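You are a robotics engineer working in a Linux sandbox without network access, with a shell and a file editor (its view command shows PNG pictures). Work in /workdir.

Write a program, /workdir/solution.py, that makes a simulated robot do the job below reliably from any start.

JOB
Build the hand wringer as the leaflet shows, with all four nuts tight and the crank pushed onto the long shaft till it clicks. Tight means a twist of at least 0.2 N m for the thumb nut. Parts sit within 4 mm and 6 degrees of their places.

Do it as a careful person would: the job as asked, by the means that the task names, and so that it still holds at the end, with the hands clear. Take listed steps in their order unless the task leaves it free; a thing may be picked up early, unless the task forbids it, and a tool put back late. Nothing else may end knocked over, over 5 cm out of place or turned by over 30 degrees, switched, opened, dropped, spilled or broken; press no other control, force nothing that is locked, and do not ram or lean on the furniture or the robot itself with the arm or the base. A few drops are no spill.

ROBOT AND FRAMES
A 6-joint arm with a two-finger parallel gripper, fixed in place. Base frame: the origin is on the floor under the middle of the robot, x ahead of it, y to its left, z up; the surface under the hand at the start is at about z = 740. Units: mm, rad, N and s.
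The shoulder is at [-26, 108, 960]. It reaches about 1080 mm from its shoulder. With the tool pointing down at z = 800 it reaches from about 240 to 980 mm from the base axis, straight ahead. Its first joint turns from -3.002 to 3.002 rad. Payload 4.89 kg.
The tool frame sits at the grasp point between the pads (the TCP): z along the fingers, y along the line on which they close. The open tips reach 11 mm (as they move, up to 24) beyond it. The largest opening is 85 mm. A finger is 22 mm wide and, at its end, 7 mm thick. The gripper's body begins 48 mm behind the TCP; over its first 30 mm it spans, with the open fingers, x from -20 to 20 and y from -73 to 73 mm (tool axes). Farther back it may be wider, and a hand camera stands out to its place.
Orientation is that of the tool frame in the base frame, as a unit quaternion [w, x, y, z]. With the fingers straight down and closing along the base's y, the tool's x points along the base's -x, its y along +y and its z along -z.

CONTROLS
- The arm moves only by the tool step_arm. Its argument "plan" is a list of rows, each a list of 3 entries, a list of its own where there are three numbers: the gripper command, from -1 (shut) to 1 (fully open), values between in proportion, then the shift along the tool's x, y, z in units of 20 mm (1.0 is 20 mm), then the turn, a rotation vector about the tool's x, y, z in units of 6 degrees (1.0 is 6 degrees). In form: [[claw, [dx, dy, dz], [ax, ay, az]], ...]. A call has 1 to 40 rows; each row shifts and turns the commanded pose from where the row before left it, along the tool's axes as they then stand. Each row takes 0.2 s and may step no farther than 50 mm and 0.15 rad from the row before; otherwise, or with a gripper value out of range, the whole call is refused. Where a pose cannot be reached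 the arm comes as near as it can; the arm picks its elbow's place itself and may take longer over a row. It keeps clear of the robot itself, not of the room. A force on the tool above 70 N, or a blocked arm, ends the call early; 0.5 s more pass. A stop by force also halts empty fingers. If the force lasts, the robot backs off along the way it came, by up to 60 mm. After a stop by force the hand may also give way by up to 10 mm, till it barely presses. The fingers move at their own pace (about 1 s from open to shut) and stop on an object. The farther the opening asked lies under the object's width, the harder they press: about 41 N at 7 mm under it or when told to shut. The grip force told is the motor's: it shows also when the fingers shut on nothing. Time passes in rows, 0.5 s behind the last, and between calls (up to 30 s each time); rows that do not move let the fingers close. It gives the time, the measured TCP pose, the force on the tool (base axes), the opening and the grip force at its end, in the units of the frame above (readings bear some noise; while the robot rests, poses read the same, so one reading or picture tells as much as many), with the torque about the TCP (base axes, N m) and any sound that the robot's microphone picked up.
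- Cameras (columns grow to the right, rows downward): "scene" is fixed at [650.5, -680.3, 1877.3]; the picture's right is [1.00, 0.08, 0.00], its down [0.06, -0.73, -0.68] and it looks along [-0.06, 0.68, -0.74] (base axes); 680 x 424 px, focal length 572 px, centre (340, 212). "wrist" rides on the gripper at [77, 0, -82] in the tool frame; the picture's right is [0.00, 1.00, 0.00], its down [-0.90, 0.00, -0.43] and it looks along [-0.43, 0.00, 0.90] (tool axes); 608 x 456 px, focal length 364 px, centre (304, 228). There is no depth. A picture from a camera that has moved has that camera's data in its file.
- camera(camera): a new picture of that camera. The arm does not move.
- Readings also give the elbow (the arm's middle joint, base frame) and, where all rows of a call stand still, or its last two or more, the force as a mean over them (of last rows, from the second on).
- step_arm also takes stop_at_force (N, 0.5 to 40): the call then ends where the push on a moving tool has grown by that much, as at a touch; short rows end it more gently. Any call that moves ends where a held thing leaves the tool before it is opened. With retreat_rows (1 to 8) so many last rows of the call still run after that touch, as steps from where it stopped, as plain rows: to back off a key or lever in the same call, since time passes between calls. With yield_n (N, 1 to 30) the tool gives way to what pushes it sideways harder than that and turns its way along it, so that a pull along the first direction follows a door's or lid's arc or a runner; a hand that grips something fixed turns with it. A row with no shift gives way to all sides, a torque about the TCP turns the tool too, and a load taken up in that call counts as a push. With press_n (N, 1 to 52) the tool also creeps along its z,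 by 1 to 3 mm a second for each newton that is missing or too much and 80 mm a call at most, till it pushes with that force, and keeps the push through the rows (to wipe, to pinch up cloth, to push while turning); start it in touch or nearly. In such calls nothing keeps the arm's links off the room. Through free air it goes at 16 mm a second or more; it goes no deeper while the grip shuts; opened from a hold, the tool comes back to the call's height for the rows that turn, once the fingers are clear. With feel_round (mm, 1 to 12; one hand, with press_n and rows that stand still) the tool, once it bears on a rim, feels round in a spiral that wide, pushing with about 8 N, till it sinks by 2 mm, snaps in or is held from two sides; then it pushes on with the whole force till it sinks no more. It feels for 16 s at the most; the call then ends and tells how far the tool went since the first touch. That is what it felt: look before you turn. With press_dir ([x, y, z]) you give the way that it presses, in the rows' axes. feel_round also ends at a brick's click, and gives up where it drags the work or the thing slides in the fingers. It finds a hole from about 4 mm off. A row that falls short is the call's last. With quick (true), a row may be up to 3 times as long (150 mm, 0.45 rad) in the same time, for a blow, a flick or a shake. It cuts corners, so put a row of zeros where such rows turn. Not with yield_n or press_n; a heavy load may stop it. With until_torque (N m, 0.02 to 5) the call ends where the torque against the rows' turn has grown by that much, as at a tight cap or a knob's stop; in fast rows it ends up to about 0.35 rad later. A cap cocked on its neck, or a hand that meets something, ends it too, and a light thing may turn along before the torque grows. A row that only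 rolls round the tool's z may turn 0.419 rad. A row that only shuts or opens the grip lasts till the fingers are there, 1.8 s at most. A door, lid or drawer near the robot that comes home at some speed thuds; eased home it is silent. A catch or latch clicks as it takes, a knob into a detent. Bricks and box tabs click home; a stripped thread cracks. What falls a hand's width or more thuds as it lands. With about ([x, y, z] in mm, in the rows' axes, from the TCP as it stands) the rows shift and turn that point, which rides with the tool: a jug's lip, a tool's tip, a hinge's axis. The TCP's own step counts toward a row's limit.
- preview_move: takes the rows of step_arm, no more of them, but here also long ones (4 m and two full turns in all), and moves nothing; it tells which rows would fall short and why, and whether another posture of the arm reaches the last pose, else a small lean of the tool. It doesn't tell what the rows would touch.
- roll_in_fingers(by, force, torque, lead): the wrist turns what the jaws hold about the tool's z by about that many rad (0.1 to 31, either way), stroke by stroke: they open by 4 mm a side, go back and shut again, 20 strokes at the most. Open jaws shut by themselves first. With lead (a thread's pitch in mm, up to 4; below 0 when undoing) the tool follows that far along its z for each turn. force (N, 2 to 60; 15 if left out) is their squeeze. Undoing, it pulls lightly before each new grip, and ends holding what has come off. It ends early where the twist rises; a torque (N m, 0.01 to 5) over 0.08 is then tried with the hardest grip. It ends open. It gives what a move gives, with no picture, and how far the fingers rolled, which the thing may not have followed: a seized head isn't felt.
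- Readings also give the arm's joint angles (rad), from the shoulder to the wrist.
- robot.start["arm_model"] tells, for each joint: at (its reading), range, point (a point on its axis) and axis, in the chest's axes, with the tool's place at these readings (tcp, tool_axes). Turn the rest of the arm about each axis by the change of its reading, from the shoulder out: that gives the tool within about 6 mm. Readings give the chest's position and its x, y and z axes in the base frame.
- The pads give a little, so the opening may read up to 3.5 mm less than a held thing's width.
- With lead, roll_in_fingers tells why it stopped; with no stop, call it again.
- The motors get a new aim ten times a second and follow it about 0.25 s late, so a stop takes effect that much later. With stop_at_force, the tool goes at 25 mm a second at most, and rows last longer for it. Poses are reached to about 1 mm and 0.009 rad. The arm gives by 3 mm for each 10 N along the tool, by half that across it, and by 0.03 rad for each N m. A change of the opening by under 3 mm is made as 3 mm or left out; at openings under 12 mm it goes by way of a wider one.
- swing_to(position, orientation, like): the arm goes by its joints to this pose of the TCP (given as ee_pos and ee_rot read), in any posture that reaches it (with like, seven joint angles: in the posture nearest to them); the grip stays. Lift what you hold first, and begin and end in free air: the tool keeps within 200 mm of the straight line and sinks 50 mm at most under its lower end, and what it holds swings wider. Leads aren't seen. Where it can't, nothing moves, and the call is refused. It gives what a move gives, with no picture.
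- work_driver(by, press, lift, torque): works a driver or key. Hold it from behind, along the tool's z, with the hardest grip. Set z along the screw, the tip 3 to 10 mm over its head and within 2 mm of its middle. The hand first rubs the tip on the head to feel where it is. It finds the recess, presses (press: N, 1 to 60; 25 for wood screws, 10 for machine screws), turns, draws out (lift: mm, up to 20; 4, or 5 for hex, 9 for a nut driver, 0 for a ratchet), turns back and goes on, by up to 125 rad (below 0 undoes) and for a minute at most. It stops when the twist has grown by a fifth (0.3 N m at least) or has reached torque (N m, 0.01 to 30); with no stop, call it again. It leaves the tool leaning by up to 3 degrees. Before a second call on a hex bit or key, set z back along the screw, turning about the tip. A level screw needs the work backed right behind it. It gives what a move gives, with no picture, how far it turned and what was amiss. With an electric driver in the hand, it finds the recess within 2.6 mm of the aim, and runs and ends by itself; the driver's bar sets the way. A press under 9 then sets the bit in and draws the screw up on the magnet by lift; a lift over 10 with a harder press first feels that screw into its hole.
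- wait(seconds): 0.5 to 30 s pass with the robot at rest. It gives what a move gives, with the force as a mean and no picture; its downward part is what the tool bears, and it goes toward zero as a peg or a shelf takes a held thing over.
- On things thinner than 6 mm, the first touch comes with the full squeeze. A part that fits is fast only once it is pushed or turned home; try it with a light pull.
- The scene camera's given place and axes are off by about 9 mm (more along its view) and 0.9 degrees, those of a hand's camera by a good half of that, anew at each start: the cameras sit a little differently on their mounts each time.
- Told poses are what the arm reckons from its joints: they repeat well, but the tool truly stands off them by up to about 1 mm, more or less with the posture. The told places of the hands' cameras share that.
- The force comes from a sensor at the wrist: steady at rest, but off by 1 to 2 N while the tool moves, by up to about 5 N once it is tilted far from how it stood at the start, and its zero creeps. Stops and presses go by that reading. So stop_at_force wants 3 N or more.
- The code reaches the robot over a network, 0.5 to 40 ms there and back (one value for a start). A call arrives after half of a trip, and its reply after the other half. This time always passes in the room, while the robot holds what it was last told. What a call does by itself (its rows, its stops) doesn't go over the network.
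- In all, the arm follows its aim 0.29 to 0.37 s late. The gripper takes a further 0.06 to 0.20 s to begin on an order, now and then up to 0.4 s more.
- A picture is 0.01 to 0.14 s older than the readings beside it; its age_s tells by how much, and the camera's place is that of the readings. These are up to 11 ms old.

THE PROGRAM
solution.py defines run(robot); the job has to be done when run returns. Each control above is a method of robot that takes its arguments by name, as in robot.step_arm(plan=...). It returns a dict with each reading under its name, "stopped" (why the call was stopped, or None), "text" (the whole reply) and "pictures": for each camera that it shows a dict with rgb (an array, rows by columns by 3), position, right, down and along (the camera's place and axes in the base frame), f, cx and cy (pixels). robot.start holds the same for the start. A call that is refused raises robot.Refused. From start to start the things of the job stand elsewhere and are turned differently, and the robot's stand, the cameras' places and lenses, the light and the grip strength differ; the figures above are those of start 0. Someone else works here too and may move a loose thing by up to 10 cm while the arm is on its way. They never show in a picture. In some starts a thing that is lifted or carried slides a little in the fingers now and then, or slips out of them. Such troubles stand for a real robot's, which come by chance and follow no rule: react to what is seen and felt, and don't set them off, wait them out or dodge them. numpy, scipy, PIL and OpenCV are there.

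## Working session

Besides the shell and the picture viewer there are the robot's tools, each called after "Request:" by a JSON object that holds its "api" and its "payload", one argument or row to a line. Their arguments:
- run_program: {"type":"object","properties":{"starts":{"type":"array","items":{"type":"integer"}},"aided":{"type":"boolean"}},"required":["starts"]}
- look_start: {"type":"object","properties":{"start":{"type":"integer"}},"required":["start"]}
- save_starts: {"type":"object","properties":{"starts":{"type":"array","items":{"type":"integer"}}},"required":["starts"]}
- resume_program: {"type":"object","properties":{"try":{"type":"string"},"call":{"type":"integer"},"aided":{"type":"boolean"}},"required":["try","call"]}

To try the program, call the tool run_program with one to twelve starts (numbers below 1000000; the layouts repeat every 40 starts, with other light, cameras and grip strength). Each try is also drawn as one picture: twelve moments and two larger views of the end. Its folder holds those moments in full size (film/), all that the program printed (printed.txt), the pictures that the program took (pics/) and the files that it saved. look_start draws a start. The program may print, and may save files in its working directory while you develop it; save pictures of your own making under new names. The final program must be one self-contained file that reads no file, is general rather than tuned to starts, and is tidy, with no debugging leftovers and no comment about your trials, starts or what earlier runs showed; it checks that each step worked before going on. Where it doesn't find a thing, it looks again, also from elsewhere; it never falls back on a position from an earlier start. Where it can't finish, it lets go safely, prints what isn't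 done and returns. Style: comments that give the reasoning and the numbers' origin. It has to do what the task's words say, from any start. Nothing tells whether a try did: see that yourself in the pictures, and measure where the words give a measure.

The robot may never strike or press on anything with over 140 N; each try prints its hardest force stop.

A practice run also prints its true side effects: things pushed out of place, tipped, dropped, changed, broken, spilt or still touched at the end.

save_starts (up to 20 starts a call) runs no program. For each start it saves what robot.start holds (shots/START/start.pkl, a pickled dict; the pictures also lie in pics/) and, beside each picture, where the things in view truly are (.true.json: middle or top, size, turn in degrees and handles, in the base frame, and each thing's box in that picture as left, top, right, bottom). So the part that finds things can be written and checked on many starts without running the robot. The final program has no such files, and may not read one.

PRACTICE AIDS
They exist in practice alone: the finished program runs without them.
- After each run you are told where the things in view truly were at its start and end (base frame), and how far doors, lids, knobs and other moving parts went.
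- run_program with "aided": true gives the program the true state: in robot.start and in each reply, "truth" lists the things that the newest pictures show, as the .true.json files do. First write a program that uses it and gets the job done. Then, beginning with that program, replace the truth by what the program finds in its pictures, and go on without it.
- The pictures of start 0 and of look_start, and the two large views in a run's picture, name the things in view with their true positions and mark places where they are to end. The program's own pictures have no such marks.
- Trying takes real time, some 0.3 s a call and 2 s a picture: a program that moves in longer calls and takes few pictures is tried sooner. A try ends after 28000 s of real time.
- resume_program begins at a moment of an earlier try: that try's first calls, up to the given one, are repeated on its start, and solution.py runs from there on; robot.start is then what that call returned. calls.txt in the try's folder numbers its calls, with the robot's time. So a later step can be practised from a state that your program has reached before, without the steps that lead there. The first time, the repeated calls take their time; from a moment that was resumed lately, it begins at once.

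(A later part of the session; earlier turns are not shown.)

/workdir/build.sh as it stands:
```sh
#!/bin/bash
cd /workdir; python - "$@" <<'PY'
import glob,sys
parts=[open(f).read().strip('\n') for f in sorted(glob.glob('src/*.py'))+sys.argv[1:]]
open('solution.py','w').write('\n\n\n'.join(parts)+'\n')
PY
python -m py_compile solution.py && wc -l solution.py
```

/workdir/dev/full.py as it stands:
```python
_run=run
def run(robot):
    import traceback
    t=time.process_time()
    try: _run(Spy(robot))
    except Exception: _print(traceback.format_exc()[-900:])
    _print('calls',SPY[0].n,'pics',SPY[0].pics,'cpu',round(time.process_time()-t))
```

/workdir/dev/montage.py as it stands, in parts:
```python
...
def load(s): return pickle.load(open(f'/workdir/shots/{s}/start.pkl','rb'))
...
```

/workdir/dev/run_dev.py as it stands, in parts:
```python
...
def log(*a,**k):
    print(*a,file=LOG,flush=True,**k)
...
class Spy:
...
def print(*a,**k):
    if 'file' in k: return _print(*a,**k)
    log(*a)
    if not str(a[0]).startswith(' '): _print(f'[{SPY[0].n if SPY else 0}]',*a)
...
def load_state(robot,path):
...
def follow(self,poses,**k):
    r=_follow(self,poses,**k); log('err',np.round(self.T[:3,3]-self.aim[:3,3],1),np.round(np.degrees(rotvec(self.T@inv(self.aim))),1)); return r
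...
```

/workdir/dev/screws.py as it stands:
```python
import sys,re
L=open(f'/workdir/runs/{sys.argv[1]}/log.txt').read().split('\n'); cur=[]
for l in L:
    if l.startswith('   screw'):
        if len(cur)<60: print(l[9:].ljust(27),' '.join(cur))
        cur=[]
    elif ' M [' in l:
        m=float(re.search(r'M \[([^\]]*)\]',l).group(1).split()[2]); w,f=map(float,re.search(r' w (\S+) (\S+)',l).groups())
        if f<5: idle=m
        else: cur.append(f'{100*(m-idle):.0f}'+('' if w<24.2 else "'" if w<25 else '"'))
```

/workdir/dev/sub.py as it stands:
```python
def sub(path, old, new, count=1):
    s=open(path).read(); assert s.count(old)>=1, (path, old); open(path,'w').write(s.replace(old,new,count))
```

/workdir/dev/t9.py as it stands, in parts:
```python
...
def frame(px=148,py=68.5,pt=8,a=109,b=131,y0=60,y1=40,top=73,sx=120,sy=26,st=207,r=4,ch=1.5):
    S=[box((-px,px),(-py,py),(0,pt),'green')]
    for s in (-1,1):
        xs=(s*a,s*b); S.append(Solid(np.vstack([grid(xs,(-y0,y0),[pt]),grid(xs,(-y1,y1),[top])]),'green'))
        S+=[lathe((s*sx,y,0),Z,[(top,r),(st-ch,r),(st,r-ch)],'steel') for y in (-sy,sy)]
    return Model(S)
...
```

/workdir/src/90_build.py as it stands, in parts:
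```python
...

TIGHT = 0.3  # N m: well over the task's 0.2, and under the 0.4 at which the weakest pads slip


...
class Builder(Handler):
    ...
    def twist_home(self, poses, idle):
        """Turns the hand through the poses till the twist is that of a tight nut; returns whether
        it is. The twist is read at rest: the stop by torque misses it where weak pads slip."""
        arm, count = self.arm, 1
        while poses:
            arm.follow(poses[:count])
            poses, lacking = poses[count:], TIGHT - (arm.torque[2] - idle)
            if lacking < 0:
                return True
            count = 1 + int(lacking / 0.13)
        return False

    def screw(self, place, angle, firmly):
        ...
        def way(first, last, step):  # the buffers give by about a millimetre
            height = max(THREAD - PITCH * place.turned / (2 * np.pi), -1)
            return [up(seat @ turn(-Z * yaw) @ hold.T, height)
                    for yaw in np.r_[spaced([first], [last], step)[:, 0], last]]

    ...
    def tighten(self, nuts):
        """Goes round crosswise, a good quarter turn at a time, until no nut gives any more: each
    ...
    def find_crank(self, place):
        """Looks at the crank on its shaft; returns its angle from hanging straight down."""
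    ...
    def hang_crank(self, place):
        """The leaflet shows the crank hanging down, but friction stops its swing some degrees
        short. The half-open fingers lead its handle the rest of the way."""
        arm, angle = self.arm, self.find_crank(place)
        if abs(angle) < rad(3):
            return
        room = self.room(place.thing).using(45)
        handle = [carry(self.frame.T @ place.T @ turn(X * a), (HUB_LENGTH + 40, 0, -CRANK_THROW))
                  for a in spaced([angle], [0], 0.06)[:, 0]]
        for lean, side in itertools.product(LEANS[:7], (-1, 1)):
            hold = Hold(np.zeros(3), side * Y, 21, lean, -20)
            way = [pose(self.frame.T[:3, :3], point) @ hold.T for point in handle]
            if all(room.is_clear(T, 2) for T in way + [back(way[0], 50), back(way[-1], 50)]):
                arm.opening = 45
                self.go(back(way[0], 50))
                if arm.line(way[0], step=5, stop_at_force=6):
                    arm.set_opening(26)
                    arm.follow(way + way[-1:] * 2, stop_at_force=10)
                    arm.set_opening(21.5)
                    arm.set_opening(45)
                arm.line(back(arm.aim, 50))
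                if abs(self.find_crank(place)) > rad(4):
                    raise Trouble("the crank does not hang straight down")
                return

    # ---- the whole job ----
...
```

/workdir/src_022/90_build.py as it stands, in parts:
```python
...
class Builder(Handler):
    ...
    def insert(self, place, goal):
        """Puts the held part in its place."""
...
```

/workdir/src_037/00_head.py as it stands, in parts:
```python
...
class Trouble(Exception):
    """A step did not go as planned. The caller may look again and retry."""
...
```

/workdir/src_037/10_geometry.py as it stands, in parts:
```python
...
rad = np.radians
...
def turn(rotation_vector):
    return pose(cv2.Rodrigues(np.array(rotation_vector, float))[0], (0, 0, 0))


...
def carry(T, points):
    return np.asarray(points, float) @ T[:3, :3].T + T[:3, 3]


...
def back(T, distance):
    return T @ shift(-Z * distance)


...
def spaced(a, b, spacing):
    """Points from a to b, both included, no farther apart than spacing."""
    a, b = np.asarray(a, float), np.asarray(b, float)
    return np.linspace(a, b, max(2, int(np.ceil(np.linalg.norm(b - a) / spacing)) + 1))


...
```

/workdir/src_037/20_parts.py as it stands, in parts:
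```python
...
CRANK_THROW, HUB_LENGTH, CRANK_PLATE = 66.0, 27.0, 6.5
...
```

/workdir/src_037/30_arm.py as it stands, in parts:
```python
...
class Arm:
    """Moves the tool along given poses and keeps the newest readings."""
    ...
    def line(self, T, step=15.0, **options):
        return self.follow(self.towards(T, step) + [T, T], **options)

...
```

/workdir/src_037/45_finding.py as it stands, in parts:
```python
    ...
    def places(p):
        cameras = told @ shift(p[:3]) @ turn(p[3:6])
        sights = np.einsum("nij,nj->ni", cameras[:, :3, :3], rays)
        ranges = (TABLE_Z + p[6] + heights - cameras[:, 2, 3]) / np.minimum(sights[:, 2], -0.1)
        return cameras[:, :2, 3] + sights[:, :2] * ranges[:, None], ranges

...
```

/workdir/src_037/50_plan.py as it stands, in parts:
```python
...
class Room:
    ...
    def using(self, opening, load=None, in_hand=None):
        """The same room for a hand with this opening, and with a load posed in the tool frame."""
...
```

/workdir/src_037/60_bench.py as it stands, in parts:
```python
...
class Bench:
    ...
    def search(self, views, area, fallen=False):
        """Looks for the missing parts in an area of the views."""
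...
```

```bash
cd /workdir && python - <<'E'
import glob,re
out=[]
for f in sorted(glob.glob('runs/*/log.txt')):
    v=[]
    for l in open(f):
        m=re.search(r' w (\S+) (\S+)',l)
        if m and 'until_torque' in l:
            v.append(float(m.group(2)))
    if len(v)>30: out.append((max(v),sorted(v)[len(v)//10],f[5:-8],len(v)))
for o in sorted(out): print(o,end=' ')
E
```

```text
(29.4, 16.8, '026_start109', 90) (30.5, 15.8, '035_start145', 68) (30.5, 15.9, '026_start110', 114) (30.5, 15.9, '035_start143', 76) (30.6, 29.1, '023_start70', 428) (31.2, 16.5, '035_start140', 82) (31.6, 17.2, '035_start141', 80) (32.3, 0.1, '026_start93', 36) (32.6, 17.9, '026_start98', 68) (33.4, 32.4, '040_start160', 60) (33.5, 19.0, '022_start1', 65) (34.6, 19.5, '022_start7', 241) (35.4, 19.4, '035_start147', 72) (36.8, 18.2, '035_start144', 76) (37.4, 17.2, '035_start142', 76) (37.5, 21.4, '023_start57', 180) (38.3, 17.7, '035_start146', 76) (39.3, 18.2, '026_start116', 72) (39.4, 17.3, '022_start2', 64) (40.3, 0.1, '026_start52', 36) (43.3, 17.3, '026_start101', 80) (43.5, 20.2, '018_start4', 84) 
```

```bash
cd /workdir && python - <<'E'
import sys; sys.path.insert(0,'dev')
from sub import sub
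sub('src/90_build.py','''TIGHT = 0.3  # N m: well over the task's 0.2, and under the 0.4 at which the weakest pads slip
''','''TIGHT = 0.35  # N m: well over the task's 0.2, and just under where the pads of a weak grip slip
''')
sub('src/90_build.py','''        """Turns the hand through the poses till the twist is that of a tight nut; returns whether
        it is. The twist is read at rest: the stop by torque misses it where weak pads slip."""
        arm, count = self.arm, 1
        while poses:
            arm.follow(poses[:count])
            poses, lacking = poses[count:], TIGHT - (arm.torque[2] - idle)
            if lacking < 0:
                return True
            count = 1 + int(lacking / 0.13)
        return False
''','''        """Turns the hand through the poses till the nut is tight; returns whether it is. The twist
        is read at rest, since the stop by torque misses it where the pads slide over the knurl."""
        arm, count, peak = self.arm, 1, 0.0
        while poses and peak < TIGHT:
            arm.follow(poses[:count])
            poses, peak = poses[count:], max(peak, arm.torque[2] - idle)
            count = 1 + int((TIGHT - peak) / 0.13)  # on a fast nut, each row adds about that much
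        return peak > TIGHT - 0.06
''')
sub('src/90_build.py','''        """The leaflet shows the crank hanging down, but friction stops its swing some degrees
        short. The half-open fingers lead its handle the rest of the way."""
        arm, angle = self.arm, self.find_crank(place)
        if abs(angle) < rad(3):
            return
        room = self.room(place.thing).using(45)
        handle = [carry(self.frame.T @ place.T @ turn(X * a), (HUB_LENGTH + 40, 0, -CRANK_THROW))
                  for a in spaced([angle], [0], 0.06)[:, 0]]
''','''        """The leaflet shows the crank hanging down, but friction stops its swing some degrees
        short. Where the rollers spring back when it is let go, it is led that much farther."""
        angle, aim = self.find_crank(place), 0.0
        for _ in range(6):
            if abs(angle) < rad(3):
                return
            self.lead_crank(place, angle, aim)
            angle = self.find_crank(place)
            aim = np.clip(aim - angle, -rad(45), rad(45))

    def lead_crank(self, place, angle, aim):
        """The half-open fingers lead the crank's handle from one angle to another."""
        arm, room = self.arm, self.room(place.thing).using(45)
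        handle = [carry(self.frame.T @ place.T @ turn(X * a), (HUB_LENGTH + 40, 0, -CRANK_THROW))
                  for a in spaced([angle], [aim], 0.06)[:, 0]]
''')
sub('src/90_build.py','''                arm.line(back(arm.aim, 50))
                if abs(self.find_crank(place)) > rad(4):
                    raise Trouble("the crank does not hang straight down")
                return
''','''                arm.line(back(arm.aim, 50))
                return
''')
E
cat > dev/res2.py <<'E'
def resume(robot,path):
    b=load_state(Spy(robot),path); b.arm.aim=b.arm.T; b.arm.opening=b.arm.width; b.arm.doubt=np.diag(Arm.NOISE**2); return b
def run(robot):
    b=resume(robot,'/workdir/runs/038_start164/state17.pkl')
    b.hang_crank(b.places[-1]); b.arm.robot.wait(seconds=20); b.find_crank(b.places[-1]); print(b.places[-1].done)
E
./build.sh dev/run_dev.py dev/res2.py; grep -h "STATE state_tighten" runs/035_start145/log.txt runs/035_start143/log.txt runs/026_start109/log.txt
```

```text
2683 solution.py
STATE state_tighten.pkl after call 489
STATE state_tighten.pkl after call 476
STATE state_tighten.pkl after call 544
```

Request:
{"api": "resume_program", "payload": {
  "try": "038_start164",
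  "call": 791
}}

```text
start 164: the program ran to its end; ended at 2251 s after 32 calls; force stops 0; side effects: none; picture: runs/042_start164/film.png
truly, at the start (base frame, mm): lower bearing block middle [581.0, -76.0, 749.0], turned 47.0 degrees; middle bearing block middle [632.0, -22.0, 762.0], turned -44.0 degrees; upper bearing block middle [482.0, -163.0, 754.0], turned -38.0 degrees; rubber buffer middle [673.0, -619.0, 750.0], turned -59.0 degrees; lower bearing block middle [619.0, -165.0, 749.0], turned 45.0 degrees; middle bearing block middle [553.0, -186.0, 762.0], turned -88.0 degrees; upper bearing block middle [323.0, -337.0, 754.0], turned -34.0 degrees; rubber buffer middle [497.0, -316.0, 750.0], turned 146.0 degrees; drive roller middle [882.0, -61.0, 768.0], turned -135.0 degrees; pressure roller middle [950.0, -13.0, 768.0], turned -135.0 degrees; top bar middle [809.0, -112.0, 746.0], turned -45.0 degrees; drip pan middle [495.0, -658.0, 753.0], turned -94.0 degrees; thumb nut middle [628.0, -497.0, 748.0], turned 5.0 degrees; thumb nut middle [497.0, -428.0, 748.0], turned 15.0 degrees; thumb nut middle [398.0, -279.0, 748.0], turned 180.0 degrees; thumb nut middle [251.0, -651.0, 748.0], turned 162.0 degrees
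truly, at the end (base frame, mm): lower bearing block middle [745.0, -222.0, 824.0], turned 45.0 degrees; middle bearing block middle [577.0, -392.0, 855.0], turned -135.0 degrees; upper bearing block middle [575.0, -393.0, 892.0], turned 45.0 degrees; rubber buffer middle [575.0, -392.0, 905.0], turned -54.0 degrees; lower bearing block middle [576.0, -393.0, 824.0], turned 45.0 degrees; middle bearing block middle [746.0, -222.0, 855.0], turned -135.0 degrees; upper bearing block middle [746.0, -222.0, 891.0], turned 45.0 degrees; rubber buffer middle [745.0, -222.0, 904.0], turned 153.0 degrees; drive roller middle [652.0, -316.0, 832.0], turned -45.0 degrees; pressure roller middle [662.0, -306.0, 876.0], turned -44.0 degrees; top bar middle [661.0, -308.0, 921.0], turned 45.0 degrees; drip pan middle [661.0, -308.0, 761.0], turned 45.0 degrees; thumb nut middle [595.0, -411.0, 935.0], turned 106.0 degrees; thumb nut middle [728.0, -204.0, 934.0], turned 139.0 degrees; thumb nut middle [558.0, -374.0, 935.0], turned -151.0 degrees; thumb nut middle [764.0, -241.0, 934.0], turned 6.0 degrees
[2] crank [ 0.4  1.6 -0.1] 9.9 0.8
[11] crank [ 0.5  0.6 -0.4] 8.1 0.8
[20] crank [ 0.3  0.4 -0.1] 4.5 0.8
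[29] crank [ 0.3  0.3 -0.3] 0.5 0.79
[32] crank [ 0.3  0.4 -0.3] 0.4 0.8
[32] True
```

```bash
cd /workdir && cut -c1-200 runs/042_start164/log.txt | grep -v "^      fit" | head -60
```

```text
#1 t2159 step 16  [ 523.9 -435.6 1026.9] F [-0.1 -0.   0. ] M [-0.04 -0.02  0.02] w 32.1 0.0  err [-0.1  0.1 -0.3] [ 0.2 -0.   0.2]
#2 camera 1
crank [ 0.4  1.6 -0.1] 9.9 0.8
#3 t2166 step 17  [ 521.1 -462.4  835.1] F [-0.3 -0.1  0.4] M [-0.04 -0.05  0.05] w 44.8 0.0  err [ 0.1  0.2 -0. ] [ 0.1  0.2 -0.3]
#4 t2169 step 12 {'stop_at_force': 6} [ 521.2 -462.6  785.3] F [-0.  -0.1  0.7] M [-0.02  0.01  0.04] w 44.8 0.1  err [0.1 0.1 0.1] [ 0.1  0.2 -0.2]
#5 t2170 step 1  [ 521.2 -462.6  785.3] F [-0.1 -0.1  0.8] M [-0.05  0.02  0.05] w 26.0 0.0  err [0.1 0.1 0.1] [ 0.1  0.2 -0.2]
#6 t2172 step 6 {'stop_at_force': 10} [ 513.6 -454.3  784.3] F [ 0.  -0.2  0.3] M [0.   0.   0.05] w 26.0 0.0  err [0.4 0.4 0.1] [ 0.1  0.2 -0.2]
#7 t2174 step 1  [ 513.7 -454.2  784.2] F [ 0.  -0.3  0.4] M [0.01 0.02 0.05] w 22.0 0.1  err [ 0.4  0.4 -0. ] [ 0.1 -0.1  0.1]
#8 t2175 step 1  [ 513.7 -454.2  784.2] F [-0.  -0.2  0.4] M [0.02 0.03 0.05] w 44.8 0.0  err [ 0.3  0.3 -0. ] [ 0.1 -0.   0.1]
#9 t2177 step 6  [ 513.6 -454.3  834.8] F [-0.3  0.4  0.2] M [-0.04 -0.04  0.02] w 45.2 0.1  err [0.2 0.2 0.5] [ 0.  -0.2  0.1]
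#10 t2180 step 10  [ 524.  -435.3 1027.2] F [-0.2  0.6 -0.2] M [-0.14 -0.01  0.01] w 45.2 0.0  err [-0.2  0.5 -0.3] [-0. -0. -0.]
#11 camera 2
crank [ 0.5  0.6 -0.4] 8.1 0.8
#12 t2187 step 17  [ 520.2 -462.   835.1] F [-0.1 -0.   0.7] M [-0.03  0.01  0.04] w 44.8 0.0  err [ 0.4 -0.5  0.2] [-0.  -0.1 -0. ]
#13 t2190 step 13 {'stop_at_force': 6} [ 519.5 -461.7  784.9] F [-0.2 -0.2  0.8] M [ 0.02 -0.02  0.04] w 44.8 0.0  err [-0.2 -0.2  0. ] [-0.1 -0.1 -0. ]
#14 t2192 step 1  [ 519.5 -461.7  785. ] F [-0.2 -0.2  0.8] M [-0.02 -0.03  0.03] w 26.0 0.0  err [-0.2 -0.2  0.1] [-0.  -0.1 -0. ]
#15 t2194 step 8 {'stop_at_force': 10} [ 506.9 -448.3  785.7] F [ 0.1 -0.1  0.2] M [-0.02  0.    0.03] w 26.0 0.1  err [ 0.3 -0.1  0.7] [-0.1 -0.1 -0. ]
#16 t2195 step 1  [ 506.9 -448.3  785.7] F [ 0.2 -0.1  0.2] M [-0.01 -0.04  0.03] w 22.0 0.1  err [ 0.3 -0.   0.6] [-0.1 -0.1 -0. ]
#17 t2197 step 1  [ 506.9 -448.3  785.7] F [ 0.1 -0.1  0.1] M [-0.02  0.01  0.03] w 45.2 0.0  err [ 0.2 -0.   0.5] [-0.  -0.1 -0. ]
#18 t2199 step 6  [ 506.9 -448.2  835.1] F [-0.3  0.2  0.3] M [-0.03 -0.02  0.01] w 45.2 0.1  err [ 0.2  0.  -0.1] [-0.  -0.1 -0. ]
#19 t2203 step 17  [ 523.8 -436.1 1027.4] F [-0.5 -0.1  0.1] M [-0.03 -0.07  0.02] w 45.2 0.2  err [-0.3  0.  -0.1] [ 0.1 -0.2  0.2]
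#20 camera 3
crank [ 0.3  0.4 -0.1] 4.5 0.8
#21 t2210 step 17  [ 516.7 -459.2  834.2] F [-0.1 -0.1  0.6] M [-0.04 -0.06  0.04] w 45.2 0.0  err [-0.  -0.6 -0.2] [-0.1 -0.  -0.2]
#22 t2214 step 12 {'stop_at_force': 6} [ 516.8 -459.2  784.2] F [-0.2  0.1  0.6] M [ 0.   -0.02  0.05] w 45.2 0.1  err [ 0.  -0.6 -0.2] [-0.1 -0.  -0.2]
#23 t2215 step 1  [ 516.8 -459.3  784.2] F [-0.2  0.   0.7] M [ 0.   -0.03  0.05] w 26.0 0.0  err [ 0.  -0.6 -0.2] [-0.1 -0.  -0.2]
#24 t2217 step 8 {'stop_at_force': 10} [ 503.2 -444.8  785.3] F [0.1 0.  0.2] M [-0.02 -0.03  0.05] w 26.0 0.1  err [ 0.2 -0.2 -0.4] [-0.1 -0.  -0.2]
#25 t2218 step 1  [ 503.2 -444.8  785.3] F [0.  0.1 0.2] M [-0.04  0.    0.07] w 22.0 2.0  err [ 0.2 -0.1 -0.3] [-0.1 -0.  -0. ]
#26 t2220 step 1  [ 503.2 -444.8  785.3] F [0.  0.1 0.2] M [-0.06 -0.02  0.04] w 44.8 0.2  err [ 0.2 -0.1 -0.3] [-0.1 -0.  -0. ]
#27 t2222 step 6  [ 503.2 -444.9  835.7] F [-0.2  0.3  0.4] M [-0.04 -0.03  0.01] w 44.8 0.0  err [ 0.2 -0.2  0.1] [-0.1 -0.  -0. ]
#28 t2226 step 17  [ 524.1 -436.5 1027.1] F [-0.6  0.3  0. ] M [-0.11 -0.07  0.04] w 44.8 0.1  err [-0.1 -0.3 -0.4] [ 0.1  0.1 -0. ]
#29 camera 4
crank [ 0.3  0.3 -0.3] 0.5 0.79
#30 t2250 wait 0 {'seconds': 20} [ 524.1 -436.5 1027.1] F [-0.6  0.4  0. ] M [-0.11 -0.06  0.03] w 44.8 0.0 
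#31 t2251 step 2  [ 524.1 -436.5 1027.1] F [-0.8  0.4  0.1] M [-0.1  -0.1   0.03] w 44.8 0.1  err [-0.1 -0.3 -0.4] [ 0.1  0.1 -0. ]
#32 camera 5
crank [ 0.3  0.4 -0.3] 0.4 0.8
True
```

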